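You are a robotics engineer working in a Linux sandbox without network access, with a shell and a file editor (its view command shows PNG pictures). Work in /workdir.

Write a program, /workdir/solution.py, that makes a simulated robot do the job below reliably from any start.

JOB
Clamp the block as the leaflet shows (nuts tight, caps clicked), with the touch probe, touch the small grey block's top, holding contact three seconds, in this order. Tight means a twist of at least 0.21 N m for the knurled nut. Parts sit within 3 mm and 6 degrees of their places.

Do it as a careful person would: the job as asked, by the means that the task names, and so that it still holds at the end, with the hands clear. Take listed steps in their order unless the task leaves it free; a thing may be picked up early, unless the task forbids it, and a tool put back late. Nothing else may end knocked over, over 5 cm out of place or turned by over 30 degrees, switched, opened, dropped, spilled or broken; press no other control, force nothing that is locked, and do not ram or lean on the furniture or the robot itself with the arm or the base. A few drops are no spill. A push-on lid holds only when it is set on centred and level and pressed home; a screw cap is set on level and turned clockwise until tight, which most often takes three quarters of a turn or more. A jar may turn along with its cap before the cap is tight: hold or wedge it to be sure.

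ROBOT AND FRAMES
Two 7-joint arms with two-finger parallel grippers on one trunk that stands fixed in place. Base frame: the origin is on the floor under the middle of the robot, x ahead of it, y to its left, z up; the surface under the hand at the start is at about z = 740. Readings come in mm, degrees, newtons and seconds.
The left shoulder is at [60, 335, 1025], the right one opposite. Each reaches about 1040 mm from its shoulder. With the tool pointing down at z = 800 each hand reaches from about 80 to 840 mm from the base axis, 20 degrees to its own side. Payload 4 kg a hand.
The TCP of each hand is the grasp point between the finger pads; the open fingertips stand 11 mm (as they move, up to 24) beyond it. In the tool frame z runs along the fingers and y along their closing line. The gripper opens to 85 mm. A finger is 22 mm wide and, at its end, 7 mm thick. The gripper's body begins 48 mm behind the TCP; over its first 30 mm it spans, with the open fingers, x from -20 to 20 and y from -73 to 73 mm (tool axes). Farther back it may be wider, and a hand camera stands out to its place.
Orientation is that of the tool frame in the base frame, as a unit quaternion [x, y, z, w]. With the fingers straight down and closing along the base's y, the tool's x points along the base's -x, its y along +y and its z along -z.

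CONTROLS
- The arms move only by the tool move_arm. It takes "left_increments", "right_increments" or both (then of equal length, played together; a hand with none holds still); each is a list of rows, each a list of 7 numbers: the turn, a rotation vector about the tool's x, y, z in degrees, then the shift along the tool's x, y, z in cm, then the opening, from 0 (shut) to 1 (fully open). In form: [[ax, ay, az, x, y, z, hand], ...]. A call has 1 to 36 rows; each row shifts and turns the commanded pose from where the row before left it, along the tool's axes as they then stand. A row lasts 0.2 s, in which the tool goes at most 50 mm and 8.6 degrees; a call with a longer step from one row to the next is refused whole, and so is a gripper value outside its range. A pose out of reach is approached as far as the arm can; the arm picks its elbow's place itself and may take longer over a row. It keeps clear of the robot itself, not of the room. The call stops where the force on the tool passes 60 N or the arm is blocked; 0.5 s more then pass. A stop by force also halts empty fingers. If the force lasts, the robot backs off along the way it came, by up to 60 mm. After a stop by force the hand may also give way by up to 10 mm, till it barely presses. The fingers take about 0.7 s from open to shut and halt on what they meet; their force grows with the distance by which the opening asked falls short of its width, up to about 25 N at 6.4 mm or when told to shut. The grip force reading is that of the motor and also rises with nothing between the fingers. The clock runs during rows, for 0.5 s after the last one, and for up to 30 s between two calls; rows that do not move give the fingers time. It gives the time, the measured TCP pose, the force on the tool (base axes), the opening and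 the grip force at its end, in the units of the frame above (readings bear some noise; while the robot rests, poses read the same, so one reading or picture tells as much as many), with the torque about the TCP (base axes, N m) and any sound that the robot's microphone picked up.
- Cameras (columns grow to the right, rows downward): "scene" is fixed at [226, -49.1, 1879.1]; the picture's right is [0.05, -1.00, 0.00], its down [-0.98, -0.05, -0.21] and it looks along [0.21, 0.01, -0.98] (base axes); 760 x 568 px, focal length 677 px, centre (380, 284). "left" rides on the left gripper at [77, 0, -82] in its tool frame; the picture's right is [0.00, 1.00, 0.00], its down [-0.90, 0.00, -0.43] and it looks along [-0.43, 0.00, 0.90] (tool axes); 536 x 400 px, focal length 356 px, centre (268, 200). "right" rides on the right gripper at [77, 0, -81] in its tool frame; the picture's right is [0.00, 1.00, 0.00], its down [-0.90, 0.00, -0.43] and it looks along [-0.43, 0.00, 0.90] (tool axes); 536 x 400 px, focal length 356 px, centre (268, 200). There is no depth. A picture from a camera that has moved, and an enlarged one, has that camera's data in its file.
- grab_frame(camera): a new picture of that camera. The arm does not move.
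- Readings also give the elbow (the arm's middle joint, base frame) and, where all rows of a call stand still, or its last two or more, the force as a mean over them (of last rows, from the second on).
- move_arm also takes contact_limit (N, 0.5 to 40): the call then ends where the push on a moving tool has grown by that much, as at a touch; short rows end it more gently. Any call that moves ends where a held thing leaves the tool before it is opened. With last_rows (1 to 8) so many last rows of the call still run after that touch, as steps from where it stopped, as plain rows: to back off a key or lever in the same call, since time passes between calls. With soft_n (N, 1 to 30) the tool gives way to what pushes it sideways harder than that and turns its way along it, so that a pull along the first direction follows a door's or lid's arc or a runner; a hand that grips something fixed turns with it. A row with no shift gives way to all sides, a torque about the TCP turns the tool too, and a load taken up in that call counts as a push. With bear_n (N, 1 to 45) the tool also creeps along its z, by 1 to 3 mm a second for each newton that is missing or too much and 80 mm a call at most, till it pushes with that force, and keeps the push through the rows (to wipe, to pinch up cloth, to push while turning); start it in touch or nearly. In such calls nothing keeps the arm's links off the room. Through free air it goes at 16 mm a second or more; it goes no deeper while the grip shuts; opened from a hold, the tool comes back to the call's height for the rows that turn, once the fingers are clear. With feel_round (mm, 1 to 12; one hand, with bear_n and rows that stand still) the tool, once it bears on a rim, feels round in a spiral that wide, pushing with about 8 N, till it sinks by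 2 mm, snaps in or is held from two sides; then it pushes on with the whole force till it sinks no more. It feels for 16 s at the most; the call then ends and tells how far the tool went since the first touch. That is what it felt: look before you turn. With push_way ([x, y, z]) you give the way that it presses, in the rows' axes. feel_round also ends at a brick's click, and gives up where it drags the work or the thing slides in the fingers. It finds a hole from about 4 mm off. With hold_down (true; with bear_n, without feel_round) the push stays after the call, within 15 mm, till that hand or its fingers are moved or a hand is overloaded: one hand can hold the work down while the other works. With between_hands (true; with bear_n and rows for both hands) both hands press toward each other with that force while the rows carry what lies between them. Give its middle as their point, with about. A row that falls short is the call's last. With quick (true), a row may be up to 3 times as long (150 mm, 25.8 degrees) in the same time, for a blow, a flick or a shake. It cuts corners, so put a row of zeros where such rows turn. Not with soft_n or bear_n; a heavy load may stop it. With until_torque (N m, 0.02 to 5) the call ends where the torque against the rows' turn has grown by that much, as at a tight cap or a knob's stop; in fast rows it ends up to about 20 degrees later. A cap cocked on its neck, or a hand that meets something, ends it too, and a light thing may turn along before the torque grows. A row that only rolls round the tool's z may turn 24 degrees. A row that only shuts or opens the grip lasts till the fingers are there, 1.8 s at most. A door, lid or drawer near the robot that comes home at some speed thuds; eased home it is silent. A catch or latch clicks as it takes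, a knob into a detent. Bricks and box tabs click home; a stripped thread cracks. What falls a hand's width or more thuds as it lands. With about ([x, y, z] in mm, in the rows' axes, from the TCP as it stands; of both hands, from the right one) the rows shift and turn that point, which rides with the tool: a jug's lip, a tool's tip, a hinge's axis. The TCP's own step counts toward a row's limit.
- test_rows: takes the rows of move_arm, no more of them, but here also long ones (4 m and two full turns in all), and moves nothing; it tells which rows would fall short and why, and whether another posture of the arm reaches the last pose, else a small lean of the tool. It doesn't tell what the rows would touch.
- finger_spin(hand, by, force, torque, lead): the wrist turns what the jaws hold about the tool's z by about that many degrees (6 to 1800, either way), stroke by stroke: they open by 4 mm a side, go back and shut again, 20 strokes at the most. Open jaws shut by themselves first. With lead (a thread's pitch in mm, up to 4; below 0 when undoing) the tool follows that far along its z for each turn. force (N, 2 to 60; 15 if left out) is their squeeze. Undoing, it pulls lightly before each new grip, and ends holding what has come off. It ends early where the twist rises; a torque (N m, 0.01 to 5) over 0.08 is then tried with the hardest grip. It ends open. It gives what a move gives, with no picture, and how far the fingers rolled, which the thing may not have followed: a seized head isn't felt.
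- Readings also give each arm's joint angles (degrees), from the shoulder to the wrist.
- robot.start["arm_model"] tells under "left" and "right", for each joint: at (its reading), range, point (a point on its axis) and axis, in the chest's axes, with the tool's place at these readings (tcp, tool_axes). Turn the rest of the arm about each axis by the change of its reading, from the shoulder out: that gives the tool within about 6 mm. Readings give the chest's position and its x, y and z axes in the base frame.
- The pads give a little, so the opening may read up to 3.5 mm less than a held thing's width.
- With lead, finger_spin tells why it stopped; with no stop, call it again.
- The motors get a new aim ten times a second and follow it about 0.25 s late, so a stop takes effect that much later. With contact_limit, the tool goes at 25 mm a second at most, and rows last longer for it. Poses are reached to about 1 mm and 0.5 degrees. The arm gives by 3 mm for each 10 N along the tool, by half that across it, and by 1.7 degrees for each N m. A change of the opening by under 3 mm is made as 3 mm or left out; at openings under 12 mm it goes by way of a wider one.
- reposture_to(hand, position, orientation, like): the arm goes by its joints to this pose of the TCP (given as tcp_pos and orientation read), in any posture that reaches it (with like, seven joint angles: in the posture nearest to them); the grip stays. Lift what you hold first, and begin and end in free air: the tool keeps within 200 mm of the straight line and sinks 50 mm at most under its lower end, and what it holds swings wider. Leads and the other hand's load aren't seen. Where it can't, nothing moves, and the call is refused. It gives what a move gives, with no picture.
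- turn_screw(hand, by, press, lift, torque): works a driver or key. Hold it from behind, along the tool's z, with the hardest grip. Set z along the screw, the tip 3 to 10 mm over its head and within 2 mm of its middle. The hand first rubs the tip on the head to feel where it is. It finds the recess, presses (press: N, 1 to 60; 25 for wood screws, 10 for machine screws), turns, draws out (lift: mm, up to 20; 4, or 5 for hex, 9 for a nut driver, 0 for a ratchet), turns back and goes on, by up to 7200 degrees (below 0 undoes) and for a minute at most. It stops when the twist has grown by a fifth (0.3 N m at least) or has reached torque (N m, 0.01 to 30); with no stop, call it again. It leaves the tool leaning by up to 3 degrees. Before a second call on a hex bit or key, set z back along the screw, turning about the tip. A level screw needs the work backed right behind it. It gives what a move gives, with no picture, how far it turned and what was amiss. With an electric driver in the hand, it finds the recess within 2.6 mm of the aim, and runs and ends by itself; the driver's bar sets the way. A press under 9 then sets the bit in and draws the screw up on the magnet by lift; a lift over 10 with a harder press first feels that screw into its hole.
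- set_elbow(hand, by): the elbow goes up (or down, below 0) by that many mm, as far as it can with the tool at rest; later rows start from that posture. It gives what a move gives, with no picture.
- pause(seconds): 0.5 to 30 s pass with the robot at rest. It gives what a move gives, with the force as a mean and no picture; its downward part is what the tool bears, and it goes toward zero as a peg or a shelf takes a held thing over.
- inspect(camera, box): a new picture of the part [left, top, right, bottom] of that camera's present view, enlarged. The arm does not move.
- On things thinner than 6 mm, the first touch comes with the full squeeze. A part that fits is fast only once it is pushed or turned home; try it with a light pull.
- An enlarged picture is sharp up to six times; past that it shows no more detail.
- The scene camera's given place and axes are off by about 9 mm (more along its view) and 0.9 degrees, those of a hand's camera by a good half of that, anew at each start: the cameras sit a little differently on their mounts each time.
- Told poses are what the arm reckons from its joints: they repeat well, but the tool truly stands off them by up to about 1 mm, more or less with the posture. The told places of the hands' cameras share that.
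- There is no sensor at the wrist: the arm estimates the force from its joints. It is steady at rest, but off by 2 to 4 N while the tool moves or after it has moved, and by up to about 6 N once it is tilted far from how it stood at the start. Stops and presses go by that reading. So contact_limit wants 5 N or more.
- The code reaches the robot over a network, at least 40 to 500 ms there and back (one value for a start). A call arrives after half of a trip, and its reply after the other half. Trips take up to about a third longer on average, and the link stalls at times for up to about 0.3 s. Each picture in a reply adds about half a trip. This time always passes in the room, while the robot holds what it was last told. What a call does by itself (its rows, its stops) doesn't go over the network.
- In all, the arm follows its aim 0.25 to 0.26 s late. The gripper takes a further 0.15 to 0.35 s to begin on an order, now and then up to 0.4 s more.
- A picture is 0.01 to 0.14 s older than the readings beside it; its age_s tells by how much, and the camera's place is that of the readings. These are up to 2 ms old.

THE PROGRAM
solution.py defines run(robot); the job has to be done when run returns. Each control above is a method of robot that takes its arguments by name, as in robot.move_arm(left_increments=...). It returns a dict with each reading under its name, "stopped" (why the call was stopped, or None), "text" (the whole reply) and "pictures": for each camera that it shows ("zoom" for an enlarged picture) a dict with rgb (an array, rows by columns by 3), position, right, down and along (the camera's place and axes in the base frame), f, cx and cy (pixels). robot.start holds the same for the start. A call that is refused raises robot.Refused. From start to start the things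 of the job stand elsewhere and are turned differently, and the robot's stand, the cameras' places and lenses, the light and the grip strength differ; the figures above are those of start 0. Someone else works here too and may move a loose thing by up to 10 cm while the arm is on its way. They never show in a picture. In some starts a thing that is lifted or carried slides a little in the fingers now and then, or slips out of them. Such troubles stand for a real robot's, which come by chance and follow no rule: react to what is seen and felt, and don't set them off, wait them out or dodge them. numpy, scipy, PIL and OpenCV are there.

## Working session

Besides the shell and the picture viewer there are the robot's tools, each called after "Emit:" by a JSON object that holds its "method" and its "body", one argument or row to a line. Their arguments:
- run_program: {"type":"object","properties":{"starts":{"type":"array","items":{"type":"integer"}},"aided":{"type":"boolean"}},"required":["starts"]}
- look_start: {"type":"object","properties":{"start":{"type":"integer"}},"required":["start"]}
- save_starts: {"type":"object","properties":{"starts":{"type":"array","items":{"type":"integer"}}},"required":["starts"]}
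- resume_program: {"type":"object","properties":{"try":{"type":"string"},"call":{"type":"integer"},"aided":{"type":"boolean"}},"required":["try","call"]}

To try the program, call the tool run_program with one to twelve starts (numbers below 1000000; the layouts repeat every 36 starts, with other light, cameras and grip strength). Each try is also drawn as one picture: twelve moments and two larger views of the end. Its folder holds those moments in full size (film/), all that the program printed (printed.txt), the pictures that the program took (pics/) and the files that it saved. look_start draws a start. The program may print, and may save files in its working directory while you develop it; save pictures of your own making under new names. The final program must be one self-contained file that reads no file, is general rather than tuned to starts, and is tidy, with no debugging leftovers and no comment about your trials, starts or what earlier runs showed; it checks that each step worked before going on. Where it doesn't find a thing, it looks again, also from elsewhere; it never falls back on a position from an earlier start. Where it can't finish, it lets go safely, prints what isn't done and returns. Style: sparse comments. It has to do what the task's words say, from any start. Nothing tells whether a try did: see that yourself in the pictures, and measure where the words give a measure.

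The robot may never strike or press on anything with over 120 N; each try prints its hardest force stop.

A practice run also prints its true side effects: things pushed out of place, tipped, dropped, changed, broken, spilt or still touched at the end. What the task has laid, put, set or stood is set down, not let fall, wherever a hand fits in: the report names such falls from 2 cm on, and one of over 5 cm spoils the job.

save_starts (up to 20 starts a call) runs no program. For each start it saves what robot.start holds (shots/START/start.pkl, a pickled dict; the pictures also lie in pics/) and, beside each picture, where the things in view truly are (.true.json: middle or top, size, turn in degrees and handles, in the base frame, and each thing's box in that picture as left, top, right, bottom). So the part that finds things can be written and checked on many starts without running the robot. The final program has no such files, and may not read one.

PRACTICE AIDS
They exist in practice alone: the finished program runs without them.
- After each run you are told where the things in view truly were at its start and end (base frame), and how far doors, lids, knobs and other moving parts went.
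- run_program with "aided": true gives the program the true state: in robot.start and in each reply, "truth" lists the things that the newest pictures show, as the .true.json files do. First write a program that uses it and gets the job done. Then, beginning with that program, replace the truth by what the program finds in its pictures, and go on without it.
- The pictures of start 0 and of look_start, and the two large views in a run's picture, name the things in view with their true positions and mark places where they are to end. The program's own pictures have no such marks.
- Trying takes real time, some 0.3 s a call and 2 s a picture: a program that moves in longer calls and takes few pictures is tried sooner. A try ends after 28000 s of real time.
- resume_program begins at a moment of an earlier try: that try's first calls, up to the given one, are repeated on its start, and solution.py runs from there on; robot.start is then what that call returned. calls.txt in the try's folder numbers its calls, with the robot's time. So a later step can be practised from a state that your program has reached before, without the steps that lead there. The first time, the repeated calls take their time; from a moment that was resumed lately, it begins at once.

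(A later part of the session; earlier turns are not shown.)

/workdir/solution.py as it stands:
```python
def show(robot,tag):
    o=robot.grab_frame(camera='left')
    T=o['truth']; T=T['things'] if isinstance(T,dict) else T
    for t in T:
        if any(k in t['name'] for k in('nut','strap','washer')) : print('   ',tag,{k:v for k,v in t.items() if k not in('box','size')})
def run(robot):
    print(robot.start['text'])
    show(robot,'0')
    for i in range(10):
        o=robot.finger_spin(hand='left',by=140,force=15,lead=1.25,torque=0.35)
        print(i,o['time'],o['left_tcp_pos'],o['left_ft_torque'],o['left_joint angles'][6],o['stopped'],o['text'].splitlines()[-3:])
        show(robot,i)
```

Emit:
{"method": "resume_program", "body": {
  "try": "023_start240",
  "call": 640,
  "aided": true
}}

```text
start 240: the program ran to its end; ended at 1470 s after 21 calls; force stops 0; side effects: none; picture: runs/024_start240/film.png
truly, at the start (base frame, mm): locating pin middle [461.0, 144.0, 760.0], turned -132.0 degrees; locating pin middle [493.0, 320.0, 760.0], turned 132.0 degrees; locating pin middle [497.0, 276.0, 760.0], turned -167.0 degrees; locating pin middle [779.0, 46.0, 760.0], turned 101.0 degrees; copper chill plate middle [585.0, -238.0, 755.0], turned -90.0 degrees; small grey block middle [505.0, 9.0, 771.0], turned 81.0 degrees; heel post middle [763.0, 237.0, 753.0], turned -36.0 degrees; brass bush middle [499.0, 188.0, 746.0], turned -130.0 degrees; small strap clamp middle [770.0, -167.0, 746.0], turned 119.0 degrees; thick washer middle [664.0, 151.0, 767.0], turned 90.0 degrees; heel post middle [439.0, 236.0, 753.0], turned 126.0 degrees; brass bush middle [604.0, 239.0, 764.0], turned 154.0 degrees; small strap clamp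 middle [802.0, -313.0, 746.0], turned -94.0 degrees; thick washer middle [664.0, 197.0, 767.0], turned 90.0 degrees; knurled nut middle [562.0, 386.0, 748.0], turned 101.0 degrees; spatter cap middle [608.0, -55.0, 766.0], turned -38.0 degrees
truly, at the end (base frame, mm): locating pin middle [610.0, 15.0, 763.0], turned -146.0 degrees; locating pin middle [680.0, 15.0, 763.0], turned 102.0 degrees; locating pin middle [610.0, -55.0, 763.0], turned 178.0 degrees; copper chill plate middle [645.0, -19.0, 761.0], turned -89.0 degrees; small grey block middle [645.0, -20.0, 795.0], turned 90.0 degrees; brass bush middle [645.0, 50.0, 764.0], turned -163.0 degrees; small strap clamp middle [645.0, 57.0, 776.0], turned 87.0 degrees; thick washer middle [644.0, 50.0, 784.0], turned 60.0 degrees; heel post middle [645.0, 85.0, 756.0], turned 80.0 degrees; small strap clamp middle [645.0, -96.0, 776.0], turned -90.0 degrees; thick washer middle [645.0, -90.0, 784.0], turned 80.0 degrees; knurled nut middle [645.0, 50.0, 794.0], turned 16.0 degrees; spatter cap middle [406.0, -75.0, 748.0], turned -53.0 degrees; knurled nut middle [646.0, 285.0, 766.0], turned -158.0 degrees; spatter cap middle [405.0, 15.0, 748.0], turned 46.0 degrees; touch probe middle [461.0, -291.0, 753.0], turned -41.0 degrees
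', 'centre': [645.0, -90.0, 784.0], 'yaw': 80.0, 'tilt': 0, 'foot_top_z': [782.0, 786.0]}
    6 {'name': 'knurled nut', 'centre': [645.0, 50.0, 794.0], 'yaw': 19.0, 'tilt': 0, 'foot_top_z': [786.0, 802.0]}
7 1423.5 [645.5, 50.7, 816.7] [0.16, 0.13, 0.0] 137.9 None ['chest axes: [[1.0, 0.0, 0.0], [0.0, 1.0, 0.0], [0.0, 0.0, 1.0]]', 'fingers rolled: 140.0', 'strokes: 2']
    7 {'name': 'small strap clamp', 'centre': [645.0, 57.0, 776.0], 'yaw': 88.0, 'tilt': 0, 'foot_top_z': [770.0, 782.0]}
    7 {'name': 'thick washer', 'centre': [644.0, 50.0, 784.0], 'yaw': 61.0, 'tilt': 0, 'foot_top_z': [782.0, 786.0]}
    7 {'name': 'small strap clamp', 'centre': [645.0, -96.0, 776.0], 'yaw': -90.0, 'tilt': 0, 'foot_top_z': [770.0, 782.0]}
    7 {'name': 'thick washer', 'centre': [645.0, -90.0, 784.0], 'yaw': 80.0, 'tilt': 0, 'foot_top_z': [782.0, 786.0]}
    7 {'name': 'knurled nut', 'centre': [645.0, 50.0, 794.0], 'yaw': 18.0, 'tilt': 0, 'foot_top_z': [786.0, 802.0]}
8 1442.5 [645.9, 50.9, 816.8] [0.06, -0.2, 0.11] 156.0 None ['chest axes: [[1.0, 0.0, 0.0], [0.0, 1.0, 0.0], [0.0, 0.0, 1.0]]', 'fingers rolled: 140.0', 'strokes: 2']
    8 {'name': 'small strap clamp', 'centre': [645.0, 57.0, 776.0], 'yaw': 88.0, 'tilt': 0, 'foot_top_z': [770.0, 782.0]}
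    8 {'name': 'thick washer', 'centre': [644.0, 50.0, 784.0], 'yaw': 60.0, 'tilt': 0, 'foot_top_z': [782.0, 786.0]}
    8 {'name': 'small strap clamp', 'centre': [645.0, -96.0, 776.0], 'yaw': -90.0, 'tilt': 0, 'foot_top_z': [770.0, 782.0]}
    8 {'name': 'thick washer', 'centre': [645.0, -90.0, 784.0], 'yaw': 80.0, 'tilt': 0, 'foot_top_z': [782.0, 786.0]}
    8 {'name': 'knurled nut', 'centre': [645.0, 50.0, 794.0], 'yaw': 17.0, 'tilt': 0, 'foot_top_z': [786.0, 802.0]}
9 1469.8 [644.8, 50.5, 817.1] [-0.04, -0.09, -0.02] 119.6 None ['chest axes: [[1.0, 0.0, 0.0], [0.0, 1.0, 0.0], [0.0, 0.0, 1.0]]', 'fingers rolled: 140.0', 'strokes: 3']
    9 {'name': 'small strap clamp', 'centre': [645.0, 57.0, 776.0], 'yaw': 87.0, 'tilt': 0, 'foot_top_z': [770.0, 782.0]}
    9 {'name': 'thick washer', 'centre': [644.0, 50.0, 784.0], 'yaw': 60.0, 'tilt': 0, 'foot_top_z': [782.0, 786.0]}
    9 {'name': 'small strap clamp', 'centre': [645.0, -96.0, 776.0], 'yaw': -90.0, 'tilt': 0, 'foot_top_z': [770.0, 782.0]}
    9 {'name': 'thick washer', 'centre': [645.0, -90.0, 784.0], 'yaw': 80.0, 'tilt': 0, 'foot_top_z': [782.0, 786.0]}
    9 {'name': 'knurled nut', 'centre': [645.0, 50.0, 794.0], 'yaw': 16.0, 'tilt': 0, 'foot_top_z': [786.0, 802.0]}
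```

```bash
cd /workdir; cp final.py solution.py; grep -v "'thick washer'\|-96.0" runs/024_start240/printed.txt | sed -E "s/'centre': //; s/, 'tilt.*//; s/'chest axes[^']*', //" | cut -c1-260
```

```text
time: 1246.4
left_tcp_pos: [645.9, 50.6, 817.8]
left_orientation: [0.174, 0.985, 0.006, -0.003]
left_contact_force: [-2.2, -0.5, -1.4]
left_ft_torque: [-0.01, -0.3, 0.02]
left_finger_gap: 44.4
left_gripper_force: 0.0
left_joint angles: [13.0, 63.4, -36.0, 52.1, 33.8, 73.4, 157.9]
left_elbow: [426.0, 252.0, 1216.9]
right_tcp_pos: [476.1, -481.2, 1044.5]
right_orientation: [0.999, 0.001, 0.048, -0.003]
right_contact_force: [1.4, 0.3, 0.6]
right_ft_torque: [0.16, 0.21, 0.12]
right_finger_gap: 85.2
right_gripper_force: 0.1
right_joint angles: [-37.3, 16.7, -20.9, 88.5, 4.2, 70.7, 16.4]
right_elbow: [151.0, -407.0, 1428.2]
left joints allow a turn about the tool's z of: [20.0, -360.0]
chest position: [-0.1, -0.0, 1024.8]
chest axes: [[1.0, 0.0, 0.0], [0.0, 1.0, 0.0], [0.0, 0.0, 1.0]]
    0 {'name': 'small strap clamp', [645.0, 57.0, 776.0], 'yaw': 90.0
    0 {'name': 'knurled nut', [645.0, 50.0, 796.0], 'yaw': -95.0
0 1271.1 [645.5, 50.5, 817.8] [0.0, -0.3, -0.12] 121.3 None ['fingers rolled: 140.0', 'strokes: 3']
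    0 {'name': 'small strap clamp', [645.0, 57.0, 776.0], 'yaw': 90.0
    0 {'name': 'knurled nut', [645.0, 50.0, 795.0], 'yaw': 125.0
1 1288.1 [645.5, 50.5, 817.3] [0.16, 0.0, 0.05] 139.6 None ['fingers rolled: 140.0', 'strokes: 2']
    1 {'name': 'small strap clamp', [645.0, 57.0, 776.0], 'yaw': 90.0
    1 {'name': 'knurled nut', [645.0, 50.0, 795.0], 'yaw': -15.0
2 1305.3 [645.7, 50.2, 817.3] [-0.02, -0.19, 0.06] 157.9 None ['fingers rolled: 140.0', 'strokes: 2']
    2 {'name': 'small strap clamp', [645.0, 57.0, 776.0], 'yaw': 90.0
    2 {'name': 'knurled nut', [645.0, 50.0, 794.0], 'yaw': -155.0
3 1330.0 [645.6, 50.6, 817.0] [-0.26, -0.26, -0.07] 120.9 None ['fingers rolled: 140.0', 'strokes: 3']
    3 {'name': 'small strap clamp', [645.0, 57.0, 776.0], 'yaw': 90.0
    3 {'name': 'knurled nut', [645.0, 50.0, 794.0], 'yaw': 65.0
4 1349.2 [644.6, 50.5, 816.6] [-0.04, -0.06, 0.17] 138.4 None ['fingers rolled: 140.0', 'strokes: 2']
    4 {'name': 'small strap clamp', [645.0, 57.0, 776.0], 'yaw': 89.0
    4 {'name': 'knurled nut', [645.0, 50.0, 794.0], 'yaw': 23.0
5 1368.9 [645.5, 50.5, 816.4] [-0.1, -0.27, -0.02] 156.9 None ['fingers rolled: 140.0', 'strokes: 2']
    5 {'name': 'small strap clamp', [645.0, 57.0, 776.0], 'yaw': 89.0
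    5 {'name': 'knurled nut', [645.0, 50.0, 794.0], 'yaw': 21.0
6 1403.7 [645.0, 50.6, 816.3] [-0.09, 0.13, 0.12] 119.0 None ['fingers rolled: 140.0', 'strokes: 4']
    6 {'name': 'small strap clamp', [645.0, 57.0, 776.0], 'yaw': 88.0
    6 {'name': 'knurled nut', [645.0, 50.0, 794.0], 'yaw': 19.0
7 1423.5 [645.5, 50.7, 816.7] [0.16, 0.13, 0.0] 137.9 None ['fingers rolled: 140.0', 'strokes: 2']
    7 {'name': 'small strap clamp', [645.0, 57.0, 776.0], 'yaw': 88.0
    7 {'name': 'knurled nut', [645.0, 50.0, 794.0], 'yaw': 18.0
8 1442.5 [645.9, 50.9, 816.8] [0.06, -0.2, 0.11] 156.0 None ['fingers rolled: 140.0', 'strokes: 2']
    8 {'name': 'small strap clamp', [645.0, 57.0, 776.0], 'yaw': 88.0
    8 {'name': 'knurled nut', [645.0, 50.0, 794.0], 'yaw': 17.0
9 1469.8 [644.8, 50.5, 817.1] [-0.04, -0.09, -0.02] 119.6 None ['fingers rolled: 140.0', 'strokes: 3']
    9 {'name': 'small strap clamp', [645.0, 57.0, 776.0], 'yaw': 87.0
    9 {'name': 'knurled nut', [645.0, 50.0, 794.0], 'yaw': 16.0
```

```bash
cd /workdir; cat > solution.py <<'EOF'
def tr(robot):
    o=robot.grab_frame(camera='left')
    T=o['truth']; T=T['things'] if isinstance(T,dict) else T
    return [(t['name'][-5:],t['yaw']) for t in T if any(k in t['name'] for k in('nut','strap')) and abs(t['centre'][1]-53)<10]
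def run(robot):
    def mv(rows,**k): return robot.move_arm(left_increments=rows,**k)
    def rep(tag,o,truth=True):
        p=robot.pause(seconds=0.5); q=robot.pause(seconds=2)
        print(tag,round(o['time']),o['left_joint angles'][6],o['left_finger_gap'],'tz',o['left_ft_torque'][2],p['left_ft_torque'][2],q['left_ft_torque'][2],o['stopped'],tr(robot) if truth else '')
    o=robot.finger_spin(hand='left',by=570,force=15,lead=1.25,torque=0.35)
    rep('spun',o)
    g=44.4/85
    rep('back',mv([[0,0,-20,0,0,0,g]]*7),False)
    for i in range(6): rep('free+',mv([[0,0,1,0,0,0,g]]*2),False)
    for i in range(3): rep('free-',mv([[0,0,-1,0,0,0,g]]*2),False)
    for i in range(3): rep('free+',mv([[0,0,1,0,0,0,g]]*2),False)
    rep('shut',mv([[0,0,0,0,0,0,0]]))
    for i in range(26): rep('turn',mv([[0,0,1,0,0,0,0]]*3),i%2)
    rep('open',mv([[0,0,0,0,0,0,g]]))
    for i in range(3): rep('free+',mv([[0,0,1,0,0,0,g]]*2),False)
EOF
```

```text
(no output)
```

Emit:
{"method": "resume_program", "body": {
  "try": "023_start240",
  "call": 640,
  "aided": true
}}

```text
start 240: the program ran to its end; ended at 1543 s after 151 calls; force stops 0; side effects: none; picture: runs/025_start240/film.png
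truly, at the start (base frame, mm): locating pin middle [461.0, 144.0, 760.0], turned -132.0 degrees; locating pin middle [493.0, 320.0, 760.0], turned 132.0 degrees; locating pin middle [497.0, 276.0, 760.0], turned -167.0 degrees; locating pin middle [779.0, 46.0, 760.0], turned 101.0 degrees; copper chill plate middle [585.0, -238.0, 755.0], turned -90.0 degrees; small grey block middle [505.0, 9.0, 771.0], turned 81.0 degrees; heel post middle [763.0, 237.0, 753.0], turned -36.0 degrees; brass bush middle [499.0, 188.0, 746.0], turned -130.0 degrees; small strap clamp middle [770.0, -167.0, 746.0], turned 119.0 degrees; thick washer middle [664.0, 151.0, 767.0], turned 90.0 degrees; heel post middle [439.0, 236.0, 753.0], turned 126.0 degrees; brass bush middle [604.0, 239.0, 764.0], turned 154.0 degrees; small strap clamp middle [802.0, -313.0, 746.0], turned -94.0 degrees; thick washer middle [664.0, 197.0, 767.0], turned 90.0 degrees; knurled nut middle [562.0, 386.0, 748.0], turned 101.0 degrees; spatter cap middle [608.0, -55.0, 766.0], turned -38.0 degrees
truly, at the end (base frame, mm): locating pin middle [610.0, 15.0, 763.0], turned -146.0 degrees; locating pin middle [680.0, 15.0, 763.0], turned 102.0 degrees; locating pin middle [610.0, -55.0, 763.0], turned 178.0 degrees; locating pin middle [680.0, -55.0, 763.0], turned 71.0 degrees; copper chill plate middle [645.0, -19.0, 761.0], turned -89.0 degrees; small grey block middle [645.0, -20.0, 795.0], turned 91.0 degrees; brass bush middle [645.0, 50.0, 764.0], turned -163.0 degrees; small strap clamp middle [645.0, 57.0, 776.0], turned 86.0 degrees; thick washer middle [644.0, 50.0, 784.0], turned 59.0 degrees; heel post middle [645.0, 85.0, 756.0], turned 80.0 degrees; small strap clamp middle [645.0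, -97.0, 776.0], turned -90.0 degrees; thick washer middle [645.0, -90.0, 784.0], turned 80.0 degrees; knurled nut middle [645.0, 50.0, 794.0], turned 21.0 degrees; spatter cap middle [406.0, -75.0, 748.0], turned -53.0 degrees; knurled nut middle [646.0, 285.0, 766.0], turned -158.0 degrees; spatter cap middle [405.0, 15.0, 748.0], turned 46.0 degrees
 0.12 0.06 0.06 None 
free+ 1316 -92.0 44.4 tz 0.14 0.15 0.14 None 
free+ 1321 -90.1 44.4 tz -0.04 -0.05 -0.03 None 
free+ 1326 -88.2 44.4 tz -0.03 -0.03 -0.03 None 
free+ 1331 -86.5 44.4 tz 0.19 0.17 0.19 None 
free+ 1336 -84.8 44.4 tz 0.04 0.04 0.03 None 
free+ 1341 -82.7 44.4 tz -0.05 -0.04 -0.06 None 
free- 1346 -84.5 44.4 tz 0.14 0.14 0.15 None 
free- 1351 -86.3 44.4 tz 0.13 0.11 0.12 None 
free- 1356 -88.4 44.4 tz -0.05 -0.04 -0.05 None 
free+ 1361 -86.7 44.4 tz 0.1 0.11 0.1 None 
free+ 1366 -84.9 44.4 tz 0.01 0.02 0.01 None 
free+ 1371 -82.8 44.4 tz 0.0 0.01 0.01 None 
shut 1377 -82.9 29.5 tz -0.01 -0.01 -0.03 None [('clamp', 90.0), ('d nut', 55.0)]
turn 1383 -79.5 29.5 tz 0.01 0.01 0.02 None 
turn 1388 -77.2 29.2 tz 0.19 0.15 0.14 None [('clamp', 90.0), ('d nut', 55.0)]
turn 1394 -74.5 28.8 tz 0.34 0.24 0.22 None 
turn 1399 -71.9 28.8 tz 0.27 0.19 0.18 None [('clamp', 89.0), ('d nut', 51.0)]
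turn 1405 -69.1 28.8 tz 0.26 0.2 0.18 None 
turn 1410 -65.9 28.8 tz 0.19 0.13 0.09 None [('clamp', 89.0), ('d nut', 45.0)]
turn 1415 -63.1 28.8 tz 0.27 0.17 0.16 None 
turn 1421 -60.4 29.2 tz 0.23 0.16 0.17 None [('clamp', 89.0), ('d nut', 40.0)]
turn 1426 -57.9 29.2 tz 0.21 0.13 0.12 None 
turn 1431 -54.9 29.2 tz 0.13 -0.01 -0.01 None [('clamp', 88.0), ('d nut', 34.0)]
turn 1437 -52.3 29.2 tz 0.18 0.09 0.05 None 
turn 1442 -49.5 29.2 tz 0.17 0.05 0.02 None [('clamp', 88.0), ('d nut', 29.0)]
turn 1448 -46.8 29.2 tz 0.22 0.12 0.08 None 
turn 1453 -44.0 29.2 tz 0.22 0.1 0.08 None [('clamp', 87.0), ('d nut', 25.0)]
turn 1459 -41.1 29.5 tz 0.19 0.06 0.06 None 
turn 1464 -38.5 29.5 tz 0.28 0.22 0.21 None [('clamp', 87.0), ('d nut', 24.0)]
turn 1469 -35.5 30.0 tz 0.25 0.2 0.17 None 
turn 1475 -32.7 30.0 tz 0.17 0.15 0.12 None [('clamp', 87.0), ('d nut', 23.0)]
turn 1480 -30.1 30.0 tz 0.04 0.07 0.01 None 
turn 1486 -27.5 30.0 tz 0.12 0.08 0.01 None [('clamp', 87.0), ('d nut', 23.0)]
turn 1491 -24.4 29.5 tz 0.01 -0.04 -0.05 None 
turn 1496 -21.3 29.2 tz 0.04 0.02 -0.01 None [('clamp', 86.0), ('d nut', 23.0)]
turn 1502 -18.6 29.2 tz 0.13 0.1 0.04 None 
turn 1507 -16.2 29.2 tz 0.23 0.1 0.07 None [('clamp', 86.0), ('d nut', 22.0)]
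turn 1513 -13.3 29.2 tz 0.25 0.16 0.15 None 
turn 1518 -10.7 29.5 tz 0.29 0.21 0.16 None [('clamp', 86.0), ('d nut', 21.0)]
open 1524 -10.1 44.9 tz -0.03 -0.03 -0.04 None [('clamp', 86.0), ('d nut', 21.0)]
free+ 1529 -8.3 44.9 tz -0.03 -0.02 -0.01 None 
free+ 1534 -6.3 44.9 tz -0.04 -0.03 -0.03 None 
free+ 1539 -4.7 44.9 tz 0.04 0.08 0.08 None
```

```bash
cd /workdir; cp final.py solution.py; cat runs/025_start240/printed.txt | cut -c1-200
```

```text
spun 1304 22.0 44.4 tz 0.09 0.09 0.08 None [('clamp', 90.0), ('d nut', 55.0)]
back 1311 -93.9 44.4 tz 0.12 0.06 0.06 None 
free+ 1316 -92.0 44.4 tz 0.14 0.15 0.14 None 
free+ 1321 -90.1 44.4 tz -0.04 -0.05 -0.03 None 
free+ 1326 -88.2 44.4 tz -0.03 -0.03 -0.03 None 
free+ 1331 -86.5 44.4 tz 0.19 0.17 0.19 None 
free+ 1336 -84.8 44.4 tz 0.04 0.04 0.03 None 
free+ 1341 -82.7 44.4 tz -0.05 -0.04 -0.06 None 
free- 1346 -84.5 44.4 tz 0.14 0.14 0.15 None 
free- 1351 -86.3 44.4 tz 0.13 0.11 0.12 None 
free- 1356 -88.4 44.4 tz -0.05 -0.04 -0.05 None 
free+ 1361 -86.7 44.4 tz 0.1 0.11 0.1 None 
free+ 1366 -84.9 44.4 tz 0.01 0.02 0.01 None 
free+ 1371 -82.8 44.4 tz 0.0 0.01 0.01 None 
shut 1377 -82.9 29.5 tz -0.01 -0.01 -0.03 None [('clamp', 90.0), ('d nut', 55.0)]
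turn 1383 -79.5 29.5 tz 0.01 0.01 0.02 None 
turn 1388 -77.2 29.2 tz 0.19 0.15 0.14 None [('clamp', 90.0), ('d nut', 55.0)]
turn 1394 -74.5 28.8 tz 0.34 0.24 0.22 None 
turn 1399 -71.9 28.8 tz 0.27 0.19 0.18 None [('clamp', 89.0), ('d nut', 51.0)]
turn 1405 -69.1 28.8 tz 0.26 0.2 0.18 None 
turn 1410 -65.9 28.8 tz 0.19 0.13 0.09 None [('clamp', 89.0), ('d nut', 45.0)]
turn 1415 -63.1 28.8 tz 0.27 0.17 0.16 None 
turn 1421 -60.4 29.2 tz 0.23 0.16 0.17 None [('clamp', 89.0), ('d nut', 40.0)]
turn 1426 -57.9 29.2 tz 0.21 0.13 0.12 None 
turn 1431 -54.9 29.2 tz 0.13 -0.01 -0.01 None [('clamp', 88.0), ('d nut', 34.0)]
turn 1437 -52.3 29.2 tz 0.18 0.09 0.05 None 
turn 1442 -49.5 29.2 tz 0.17 0.05 0.02 None [('clamp', 88.0), ('d nut', 29.0)]
turn 1448 -46.8 29.2 tz 0.22 0.12 0.08 None 
turn 1453 -44.0 29.2 tz 0.22 0.1 0.08 None [('clamp', 87.0), ('d nut', 25.0)]
turn 1459 -41.1 29.5 tz 0.19 0.06 0.06 None 
turn 1464 -38.5 29.5 tz 0.28 0.22 0.21 None [('clamp', 87.0), ('d nut', 24.0)]
turn 1469 -35.5 30.0 tz 0.25 0.2 0.17 None 
turn 1475 -32.7 30.0 tz 0.17 0.15 0.12 None [('clamp', 87.0), ('d nut', 23.0)]
turn 1480 -30.1 30.0 tz 0.04 0.07 0.01 None 
turn 1486 -27.5 30.0 tz 0.12 0.08 0.01 None [('clamp', 87.0), ('d nut', 23.0)]
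turn 1491 -24.4 29.5 tz 0.01 -0.04 -0.05 None 
turn 1496 -21.3 29.2 tz 0.04 0.02 -0.01 None [('clamp', 86.0), ('d nut', 23.0)]
turn 1502 -18.6 29.2 tz 0.13 0.1 0.04 None 
turn 1507 -16.2 29.2 tz 0.23 0.1 0.07 None [('clamp', 86.0), ('d nut', 22.0)]
turn 1513 -13.3 29.2 tz 0.25 0.16 0.15 None 
turn 1518 -10.7 29.5 tz 0.29 0.21 0.16 None [('clamp', 86.0), ('d nut', 21.0)]
open 1524 -10.1 44.9 tz -0.03 -0.03 -0.04 None [('clamp', 86.0), ('d nut', 21.0)]
free+ 1529 -8.3 44.9 tz -0.03 -0.02 -0.01 None 
free+ 1534 -6.3 44.9 tz -0.04 -0.03 -0.03 None 
free+ 1539 -4.7 44.9 tz 0.04 0.08 0.08 None 
```

```bash
cd /workdir; grep -l -i crack runs/*/log.txt; cat > solution.py <<'EOF'
def tr(robot):
    o=robot.grab_frame(camera='left')
    T=o['truth']; T=T['things'] if isinstance(T,dict) else T
    return [(t['name'][-5:],t['yaw']) for t in T if any(k in t['name'] for k in('nut','strap')) and abs(t['centre'][1]-53)<10]
def run(robot):
    def mv(rows,**k): return robot.move_arm(left_increments=rows,**k)
    o=robot.finger_spin(hand='left',by=420,force=15,lead=1.25,torque=0.35)
    g=40/85
    mv([[0,0,-20,0,0,0,g]]*4)
    for i in range(18):
        a=mv([[0,0,0,0,0,0,0]])
        b=mv([[0,0,18,0,0,0,0]])
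        c=mv([[0,0,0,0,0,0,g]])
        t=tr(robot)
        print(round(b['time']),[x['left_joint angles'][6] for x in (a,b,c)],b['left_finger_gap'],b['left_gripper_force'],[x['left_ft_torque'][2] for x in (a,b,c)],round(b['left_ft_torque'][2]-c['left_ft_torque'][2],2),t)
        mv([[0,0,-18,0,0,0,g]])
EOF
```

```text
(no output)
```

Emit:
{"method": "resume_program", "body": {
  "try": "023_start240",
  "call": 640,
  "aided": true
}}

```text
start 240: the program ran to its end; ended at 1388 s after 92 calls; force stops 0; side effects: none; picture: runs/026_start240/film.png
truly, at the start (base frame, mm): locating pin middle [461.0, 144.0, 760.0], turned -132.0 degrees; locating pin middle [493.0, 320.0, 760.0], turned 132.0 degrees; locating pin middle [497.0, 276.0, 760.0], turned -167.0 degrees; locating pin middle [779.0, 46.0, 760.0], turned 101.0 degrees; copper chill plate middle [585.0, -238.0, 755.0], turned -90.0 degrees; small grey block middle [505.0, 9.0, 771.0], turned 81.0 degrees; heel post middle [763.0, 237.0, 753.0], turned -36.0 degrees; brass bush middle [499.0, 188.0, 746.0], turned -130.0 degrees; small strap clamp middle [770.0, -167.0, 746.0], turned 119.0 degrees; thick washer middle [664.0, 151.0, 767.0], turned 90.0 degrees; heel post middle [439.0, 236.0, 753.0], turned 126.0 degrees; brass bush middle [604.0, 239.0, 764.0], turned 154.0 degrees; small strap clamp middle [802.0, -313.0, 746.0], turned -94.0 degrees; thick washer middle [664.0, 197.0, 767.0], turned 90.0 degrees; knurled nut middle [562.0, 386.0, 748.0], turned 101.0 degrees; spatter cap middle [608.0, -55.0, 766.0], turned -38.0 degrees
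truly, at the end (base frame, mm): locating pin middle [610.0, 15.0, 763.0], turned -146.0 degrees; locating pin middle [680.0, 15.0, 763.0], turned 102.0 degrees; locating pin middle [610.0, -55.0, 763.0], turned 178.0 degrees; locating pin middle [680.0, -55.0, 763.0], turned 71.0 degrees; copper chill plate middle [645.0, -19.0, 761.0], turned -89.0 degrees; small grey block middle [645.0, -20.0, 795.0], turned 90.0 degrees; brass bush middle [645.0, 50.0, 764.0], turned -163.0 degrees; small strap clamp middle [645.0, 57.0, 776.0], turned 89.0 degrees; thick washer middle [644.0, 50.0, 784.0], turned 62.0 degrees; heel post middle [645.0, 85.0, 756.0], turned 81.0 degrees; small strap clamp middle [645.0, -96.0, 776.0], turned -90.0 degrees; thick washer middle [645.0, -90.0, 784.0], turned 80.0 degrees; knurled nut middle [645.0, 50.0, 794.0], turned 28.0 degrees; spatter cap middle [406.0, -75.0, 748.0], turned -53.0 degrees; knurled nut middle [646.0, 285.0, 766.0], turned -158.0 degrees; spatter cap middle [405.0, 15.0, 748.0], turned 46.0 degrees
1296 [-6.4, 5.6, 5.8] 29.5 21.4 [0.0, 0.08, 0.03] 0.05 [('clamp', 90.0), ('d nut', -173.0)]
1301 [-6.8, 5.8, 5.7] 29.5 21.2 [0.0, 0.21, 0.19] 0.02 [('clamp', 90.0), ('d nut', 170.0)]
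1306 [-6.8, 5.9, 5.8] 29.2 21.7 [0.04, 0.03, 0.07] -0.04 [('clamp', 90.0), ('d nut', 150.0)]
1312 [-6.8, 5.7, 5.6] 30.0 21.8 [-0.06, 0.11, -0.01] 0.12 [('clamp', 90.0), ('d nut', 132.0)]
1316 [-6.9, 6.0, 5.9] 29.2 22.0 [0.06, 0.14, 0.14] 0.0 [('clamp', 90.0), ('d nut', 115.0)]
1322 [-6.7, 5.9, 6.0] 30.0 22.1 [0.1, 0.01, 0.02] -0.01 [('clamp', 90.0), ('d nut', 97.0)]
1327 [-7.0, 5.7, 6.0] 28.8 22.0 [0.06, 0.13, 0.12] 0.01 [('clamp', 90.0), ('d nut', 86.0)]
1333 [-6.9, 5.9, 6.0] 30.0 21.6 [0.06, 0.09, 0.02] 0.07 [('clamp', 90.0), ('d nut', 69.0)]
1338 [-6.6, 5.8, 5.8] 28.8 21.8 [-0.02, 0.13, 0.12] 0.01 [('clamp', 90.0), ('d nut', 57.0)]
1342 [-7.0, 6.0, 5.9] 29.2 21.8 [-0.08, 0.16, 0.06] 0.1 [('clamp', 90.0), ('d nut', 55.0)]
1348 [-6.8, 6.1, 6.1] 29.5 21.7 [0.2, 0.21, -0.04] 0.25 [('clamp', 90.0), ('d nut', 48.0)]
1352 [-6.9, 5.2, 5.7] 29.2 22.0 [0.19, 0.21, 0.14] 0.07 [('clamp', 90.0), ('d nut', 31.0)]
1358 [-6.8, 5.6, 5.6] 29.2 21.5 [0.11, 0.16, -0.01] 0.17 [('clamp', 90.0), ('d nut', 29.0)]
1364 [-6.7, 5.7, 5.7] 29.2 21.8 [0.03, 0.14, 0.03] 0.11 [('clamp', 90.0), ('d nut', 28.0)]
1370 [-6.6, 5.7, 5.7] 29.2 21.8 [-0.08, 0.23, 0.07] 0.16 [('clamp', 89.0), ('d nut', 28.0)]
1375 [-6.6, 5.9, 5.9] 29.2 22.1 [-0.01, 0.12, 0.0] 0.12 [('clamp', 89.0), ('d nut', 28.0)]
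1380 [-6.9, 5.2, 5.7] 28.8 21.6 [0.11, 0.17, 0.09] 0.08 [('clamp', 89.0), ('d nut', 28.0)]
1385 [-7.1, 5.8, 5.8] 28.8 21.8 [0.05, 0.23, 0.08] 0.15 [('clamp', 89.0), ('d nut', 28.0)]
```

```bash
cd /workdir; cp final.py solution.py; cat runs/026_start240/printed.txt | cut -c1-200
```

```text
1296 [-6.4, 5.6, 5.8] 29.5 21.4 [0.0, 0.08, 0.03] 0.05 [('clamp', 90.0), ('d nut', -173.0)]
1301 [-6.8, 5.8, 5.7] 29.5 21.2 [0.0, 0.21, 0.19] 0.02 [('clamp', 90.0), ('d nut', 170.0)]
1306 [-6.8, 5.9, 5.8] 29.2 21.7 [0.04, 0.03, 0.07] -0.04 [('clamp', 90.0), ('d nut', 150.0)]
1312 [-6.8, 5.7, 5.6] 30.0 21.8 [-0.06, 0.11, -0.01] 0.12 [('clamp', 90.0), ('d nut', 132.0)]
1316 [-6.9, 6.0, 5.9] 29.2 22.0 [0.06, 0.14, 0.14] 0.0 [('clamp', 90.0), ('d nut', 115.0)]
1322 [-6.7, 5.9, 6.0] 30.0 22.1 [0.1, 0.01, 0.02] -0.01 [('clamp', 90.0), ('d nut', 97.0)]
1327 [-7.0, 5.7, 6.0] 28.8 22.0 [0.06, 0.13, 0.12] 0.01 [('clamp', 90.0), ('d nut', 86.0)]
1333 [-6.9, 5.9, 6.0] 30.0 21.6 [0.06, 0.09, 0.02] 0.07 [('clamp', 90.0), ('d nut', 69.0)]
1338 [-6.6, 5.8, 5.8] 28.8 21.8 [-0.02, 0.13, 0.12] 0.01 [('clamp', 90.0), ('d nut', 57.0)]
1342 [-7.0, 6.0, 5.9] 29.2 21.8 [-0.08, 0.16, 0.06] 0.1 [('clamp', 90.0), ('d nut', 55.0)]
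1348 [-6.8, 6.1, 6.1] 29.5 21.7 [0.2, 0.21, -0.04] 0.25 [('clamp', 90.0), ('d nut', 48.0)]
1352 [-6.9, 5.2, 5.7] 29.2 22.0 [0.19, 0.21, 0.14] 0.07 [('clamp', 90.0), ('d nut', 31.0)]
1358 [-6.8, 5.6, 5.6] 29.2 21.5 [0.11, 0.16, -0.01] 0.17 [('clamp', 90.0), ('d nut', 29.0)]
1364 [-6.7, 5.7, 5.7] 29.2 21.8 [0.03, 0.14, 0.03] 0.11 [('clamp', 90.0), ('d nut', 28.0)]
1370 [-6.6, 5.7, 5.7] 29.2 21.8 [-0.08, 0.23, 0.07] 0.16 [('clamp', 89.0), ('d nut', 28.0)]
1375 [-6.6, 5.9, 5.9] 29.2 22.1 [-0.01, 0.12, 0.0] 0.12 [('clamp', 89.0), ('d nut', 28.0)]
1380 [-6.9, 5.2, 5.7] 28.8 21.6 [0.11, 0.17, 0.09] 0.08 [('clamp', 89.0), ('d nut', 28.0)]
1385 [-7.1, 5.8, 5.8] 28.8 21.8 [0.05, 0.23, 0.08] 0.15 [('clamp', 89.0), ('d nut', 28.0)]
```

```bash
cd /workdir; cat > solution.py <<'EOF'
def tr(robot):
    o=robot.grab_frame(camera='left')
    T=o['truth']; T=T['things'] if isinstance(T,dict) else T
    return [(t['name'][-5:],t['yaw']) for t in T if any(k in t['name'] for k in('nut','strap')) and abs(t['centre'][1]-53)<10]
def run(robot):
    def mv(rows,**k): return robot.move_arm(left_increments=rows,**k)
    g=40/85
    mv([[0,0,-20,0,0,0,g]]*8)
    def stroke(lim,n=6,d=16):
        a=mv([[0,0,0,0,0,0,0]])
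        b=mv([[0,0,d,0,0,d/360*.125,0]]*n,until_torque=lim)
        c=mv([[0,0,0,0,0,0,g]])
        t=tr(robot)
        from scipy.spatial.transform import Rotation as R
        r=(R.from_quat(a['left_orientation']).inv()*R.from_quat(b['left_orientation'])).as_rotvec(degrees=True)[2]
        print(lim,round(b['time']),'rolled %.0f'%r,b['left_finger_gap'],[x['left_ft_torque'][2] for x in (a,b,c)],round(b['left_ft_torque'][2]-c['left_ft_torque'][2],2),t,b['stopped'])
        mv([[0,0,-r/6,0,0,0,g]]*6)
    for lim in (0.1,0.15,0.15,0.2,0.2,0.2,0.25,0.25,0.25,0.25,0.25,0.3,0.3,0.35,0.35,0.4,0.5,0.25,0.25): stroke(lim)
EOF
```

```text
(no output)
```

Emit:
{"method": "resume_program", "body": {
  "try": "023_start240",
  "call": 640,
  "aided": true
}}

```text
start 240: the program ran to its end; ended at 1386 s after 96 calls; force stops 0; side effects: none; picture: runs/027_start240/film.png
truly, at the start (base frame, mm): locating pin middle [461.0, 144.0, 760.0], turned -132.0 degrees; locating pin middle [493.0, 320.0, 760.0], turned 132.0 degrees; locating pin middle [497.0, 276.0, 760.0], turned -167.0 degrees; locating pin middle [779.0, 46.0, 760.0], turned 101.0 degrees; copper chill plate middle [585.0, -238.0, 755.0], turned -90.0 degrees; small grey block middle [505.0, 9.0, 771.0], turned 81.0 degrees; heel post middle [763.0, 237.0, 753.0], turned -36.0 degrees; brass bush middle [499.0, 188.0, 746.0], turned -130.0 degrees; small strap clamp middle [770.0, -167.0, 746.0], turned 119.0 degrees; thick washer middle [664.0, 151.0, 767.0], turned 90.0 degrees; heel post middle [439.0, 236.0, 753.0], turned 126.0 degrees; brass bush middle [604.0, 239.0, 764.0], turned 154.0 degrees; small strap clamp middle [802.0, -313.0, 746.0], turned -94.0 degrees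; thick washer middle [664.0, 197.0, 767.0], turned 90.0 degrees; knurled nut middle [562.0, 386.0, 748.0], turned 101.0 degrees; spatter cap middle [608.0, -55.0, 766.0], turned -38.0 degrees
truly, at the end (base frame, mm): locating pin middle [610.0, 15.0, 763.0], turned -146.0 degrees; locating pin middle [680.0, 15.0, 763.0], turned 102.0 degrees; locating pin middle [610.0, -55.0, 763.0], turned 178.0 degrees; copper chill plate middle [645.0, -19.0, 761.0], turned -89.0 degrees; small grey block middle [645.0, -20.0, 795.0], turned 90.0 degrees; brass bush middle [645.0, 50.0, 764.0], turned -163.0 degrees; small strap clamp middle [645.0, 57.0, 776.0], turned 89.0 degrees; thick washer middle [644.0, 50.0, 784.0], turned 62.0 degrees; heel post middle [645.0, 85.0, 756.0], turned 81.0 degrees; small strap clamp middle [645.0, -96.0, 776.0], turned -90.0 degrees; knurled nut middle [645.0, 50.0, 794.0], turned 13.0 degrees; spatter cap middle [406.0, -75.0, 748.0], turned -53.0 degrees; knurled nut middle [646.0, 285.0, 766.0], turned -158.0 degrees; spatter cap middle [405.0, 15.0, 748.0], turned 46.0 degrees; touch probe middle [461.0, -291.0, 753.0], turned -41.0 degrees; clamping leaflet middle [941.0, -10.0, 873.0], turned -94.0 degrees
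0.1 1253 rolled 96 29.5 [0.11, -0.01, 0.06] -0.07 [('clamp', 90.0), ('d nut', 174.0)] None
0.15 1260 rolled 96 29.5 [0.03, 0.05, 0.06] -0.01 [('clamp', 90.0), ('d nut', 80.0)] None
0.15 1268 rolled 96 30.0 [0.12, 0.09, 0.0] 0.09 [('clamp', 90.0), ('d nut', -17.0)] None
0.2 1275 rolled 96 29.5 [0.1, -0.02, -0.05] 0.03 [('clamp', 90.0), ('d nut', -114.0)] None
0.2 1283 rolled 96 29.2 [-0.01, 0.01, 0.06] -0.05 [('clamp', 90.0), ('d nut', 149.0)] None
0.2 1290 rolled 96 28.8 [0.04, 0.21, 0.09] 0.12 [('clamp', 90.0), ('d nut', 59.0)] None
0.25 1296 rolled 26 28.8 [-0.04, -0.11, 0.0] -0.11 [('clamp', 90.0), ('d nut', 38.0)] stopped in row 3 (left hand): the torque grew by the amount asked; the commanded pose is now the measured one
0.25 1303 rolled 8 28.8 [0.04, -0.06, -0.04] -0.02 [('clamp', 90.0), ('d nut', 27.0)] stopped in row 2 (left hand): the torque grew by the amount asked; the commanded pose is now the measured one
0.25 1309 rolled 17 29.2 [0.03, 0.23, 0.21] 0.02 [('clamp', 90.0), ('d nut', 22.0)] stopped in row 3 (left hand): the torque grew by the amount asked; the commanded pose is now the measured one
0.25 1316 rolled 96 30.0 [0.08, 0.11, -0.06] 0.17 [('clamp', 90.0), ('d nut', 19.0)] None
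0.25 1324 rolled 96 30.0 [0.13, 0.09, 0.04] 0.05 [('clamp', 90.0), ('d nut', 18.0)] None
0.3 1331 rolled 54 29.5 [0.03, 0.13, 0.05] 0.08 [('clamp', 89.0), ('d nut', 17.0)] stopped in row 4 (left hand): the torque grew by the amount asked; the commanded pose is now the measured one
0.3 1339 rolled 96 30.0 [0.1, 0.12, -0.06] 0.18 [('clamp', 89.0), ('d nut', 16.0)] None
0.35 1346 rolled 52 29.2 [-0.04, 0.05, 0.02] 0.03 [('clamp', 89.0), ('d nut', 16.0)] stopped in row 4 (left hand): the torque grew by the amount asked; the commanded pose is now the measured one
0.35 1353 rolled 96 30.0 [0.0, 0.28, 0.11] 0.17 [('clamp', 89.0), ('d nut', 15.0)] None
0.4 1360 rolled 96 30.0 [0.17, 0.23, 0.09] 0.14 [('clamp', 89.0), ('d nut', 15.0)] None
0.5 1368 rolled 96 30.0 [0.07, 0.14, 0.01] 0.13 [('clamp', 89.0), ('d nut', 14.0)] None
0.25 1375 rolled 85 29.2 [0.04, -0.11, 0.03] -0.14 [('clamp', 89.0), ('d nut', 14.0)] stopped in row 6 (left hand): the torque grew by the amount asked; the commanded pose is now the measured one
0.25 1382 rolled 26 29.2 [0.11, 0.22, 0.06] 0.16 [('clamp', 89.0), ('d nut', 13.0)] stopped in row 3 (left hand): the torque grew by the amount asked; the commanded pose is now the measured one
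```

```bash
cd /workdir; cp final.py solution.py; cat runs/027_start240/printed.txt | cut -c1-230; grep -h -E '^[0-9]+ [0-9/]+ strap ' runs/02[0-3]_*/log.txt | awk '{printf "%.1f ", $11}'
```

```text
0.1 1253 rolled 96 29.5 [0.11, -0.01, 0.06] -0.07 [('clamp', 90.0), ('d nut', 174.0)] None
0.15 1260 rolled 96 29.5 [0.03, 0.05, 0.06] -0.01 [('clamp', 90.0), ('d nut', 80.0)] None
0.15 1268 rolled 96 30.0 [0.12, 0.09, 0.0] 0.09 [('clamp', 90.0), ('d nut', -17.0)] None
0.2 1275 rolled 96 29.5 [0.1, -0.02, -0.05] 0.03 [('clamp', 90.0), ('d nut', -114.0)] None
0.2 1283 rolled 96 29.2 [-0.01, 0.01, 0.06] -0.05 [('clamp', 90.0), ('d nut', 149.0)] None
0.2 1290 rolled 96 28.8 [0.04, 0.21, 0.09] 0.12 [('clamp', 90.0), ('d nut', 59.0)] None
0.25 1296 rolled 26 28.8 [-0.04, -0.11, 0.0] -0.11 [('clamp', 90.0), ('d nut', 38.0)] stopped in row 3 (left hand): the torque grew by the amount asked; the commanded pose is now the measured one
0.25 1303 rolled 8 28.8 [0.04, -0.06, -0.04] -0.02 [('clamp', 90.0), ('d nut', 27.0)] stopped in row 2 (left hand): the torque grew by the amount asked; the commanded pose is now the measured one
0.25 1309 rolled 17 29.2 [0.03, 0.23, 0.21] 0.02 [('clamp', 90.0), ('d nut', 22.0)] stopped in row 3 (left hand): the torque grew by the amount asked; the commanded pose is now the measured one
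0.25 1316 rolled 96 30.0 [0.08, 0.11, -0.06] 0.17 [('clamp', 90.0), ('d nut', 19.0)] None
0.25 1324 rolled 96 30.0 [0.13, 0.09, 0.04] 0.05 [('clamp', 90.0), ('d nut', 18.0)] None
0.3 1331 rolled 54 29.5 [0.03, 0.13, 0.05] 0.08 [('clamp', 89.0), ('d nut', 17.0)] stopped in row 4 (left hand): the torque grew by the amount asked; the commanded pose is now the measured one
0.3 1339 rolled 96 30.0 [0.1, 0.12, -0.06] 0.18 [('clamp', 89.0), ('d nut', 16.0)] None
0.35 1346 rolled 52 29.2 [-0.04, 0.05, 0.02] 0.03 [('clamp', 89.0), ('d nut', 16.0)] stopped in row 4 (left hand): the torque grew by the amount asked; the commanded pose is now the measured one
0.35 1353 rolled 96 30.0 [0.0, 0.28, 0.11] 0.17 [('clamp', 89.0), ('d nut', 15.0)] None
0.4 1360 rolled 96 30.0 [0.17, 0.23, 0.09] 0.14 [('clamp', 89.0), ('d nut', 15.0)] None
0.5 1368 rolled 96 30.0 [0.07, 0.14, 0.01] 0.13 [('clamp', 89.0), ('d nut', 14.0)] None
0.25 1375 rolled 85 29.2 [0.04, -0.11, 0.03] -0.14 [('clamp', 89.0), ('d nut', 14.0)] stopped in row 6 (left hand): the torque grew by the amount asked; the commanded pose is now the measured one
0.25 1382 rolled 26 29.2 [0.11, 0.22, 0.06] 0.16 [('clamp', 89.0), ('d nut', 13.0)] stopped in row 3 (left hand): the torque grew by the amount asked; the commanded pose is now the measured one
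8.9 0.3 0.0 0.3 0.6 0.6 0.3 0.3 0.2 0.5 0.2 0.2 0.3 0.2 0.1 0.0 0.4 0.4 17.8 0.1 0.3 0.1 1.2 0.2 0.1 0.1 0.3 0.3 0.7 0.2 0.4 0.2 0.0 0.3 0.1 0.2 0.3 0.4 0.1 0.1 0.3 0.5 0.5 0.1 0.3 0.0 0.1 0.2 0.4 
```

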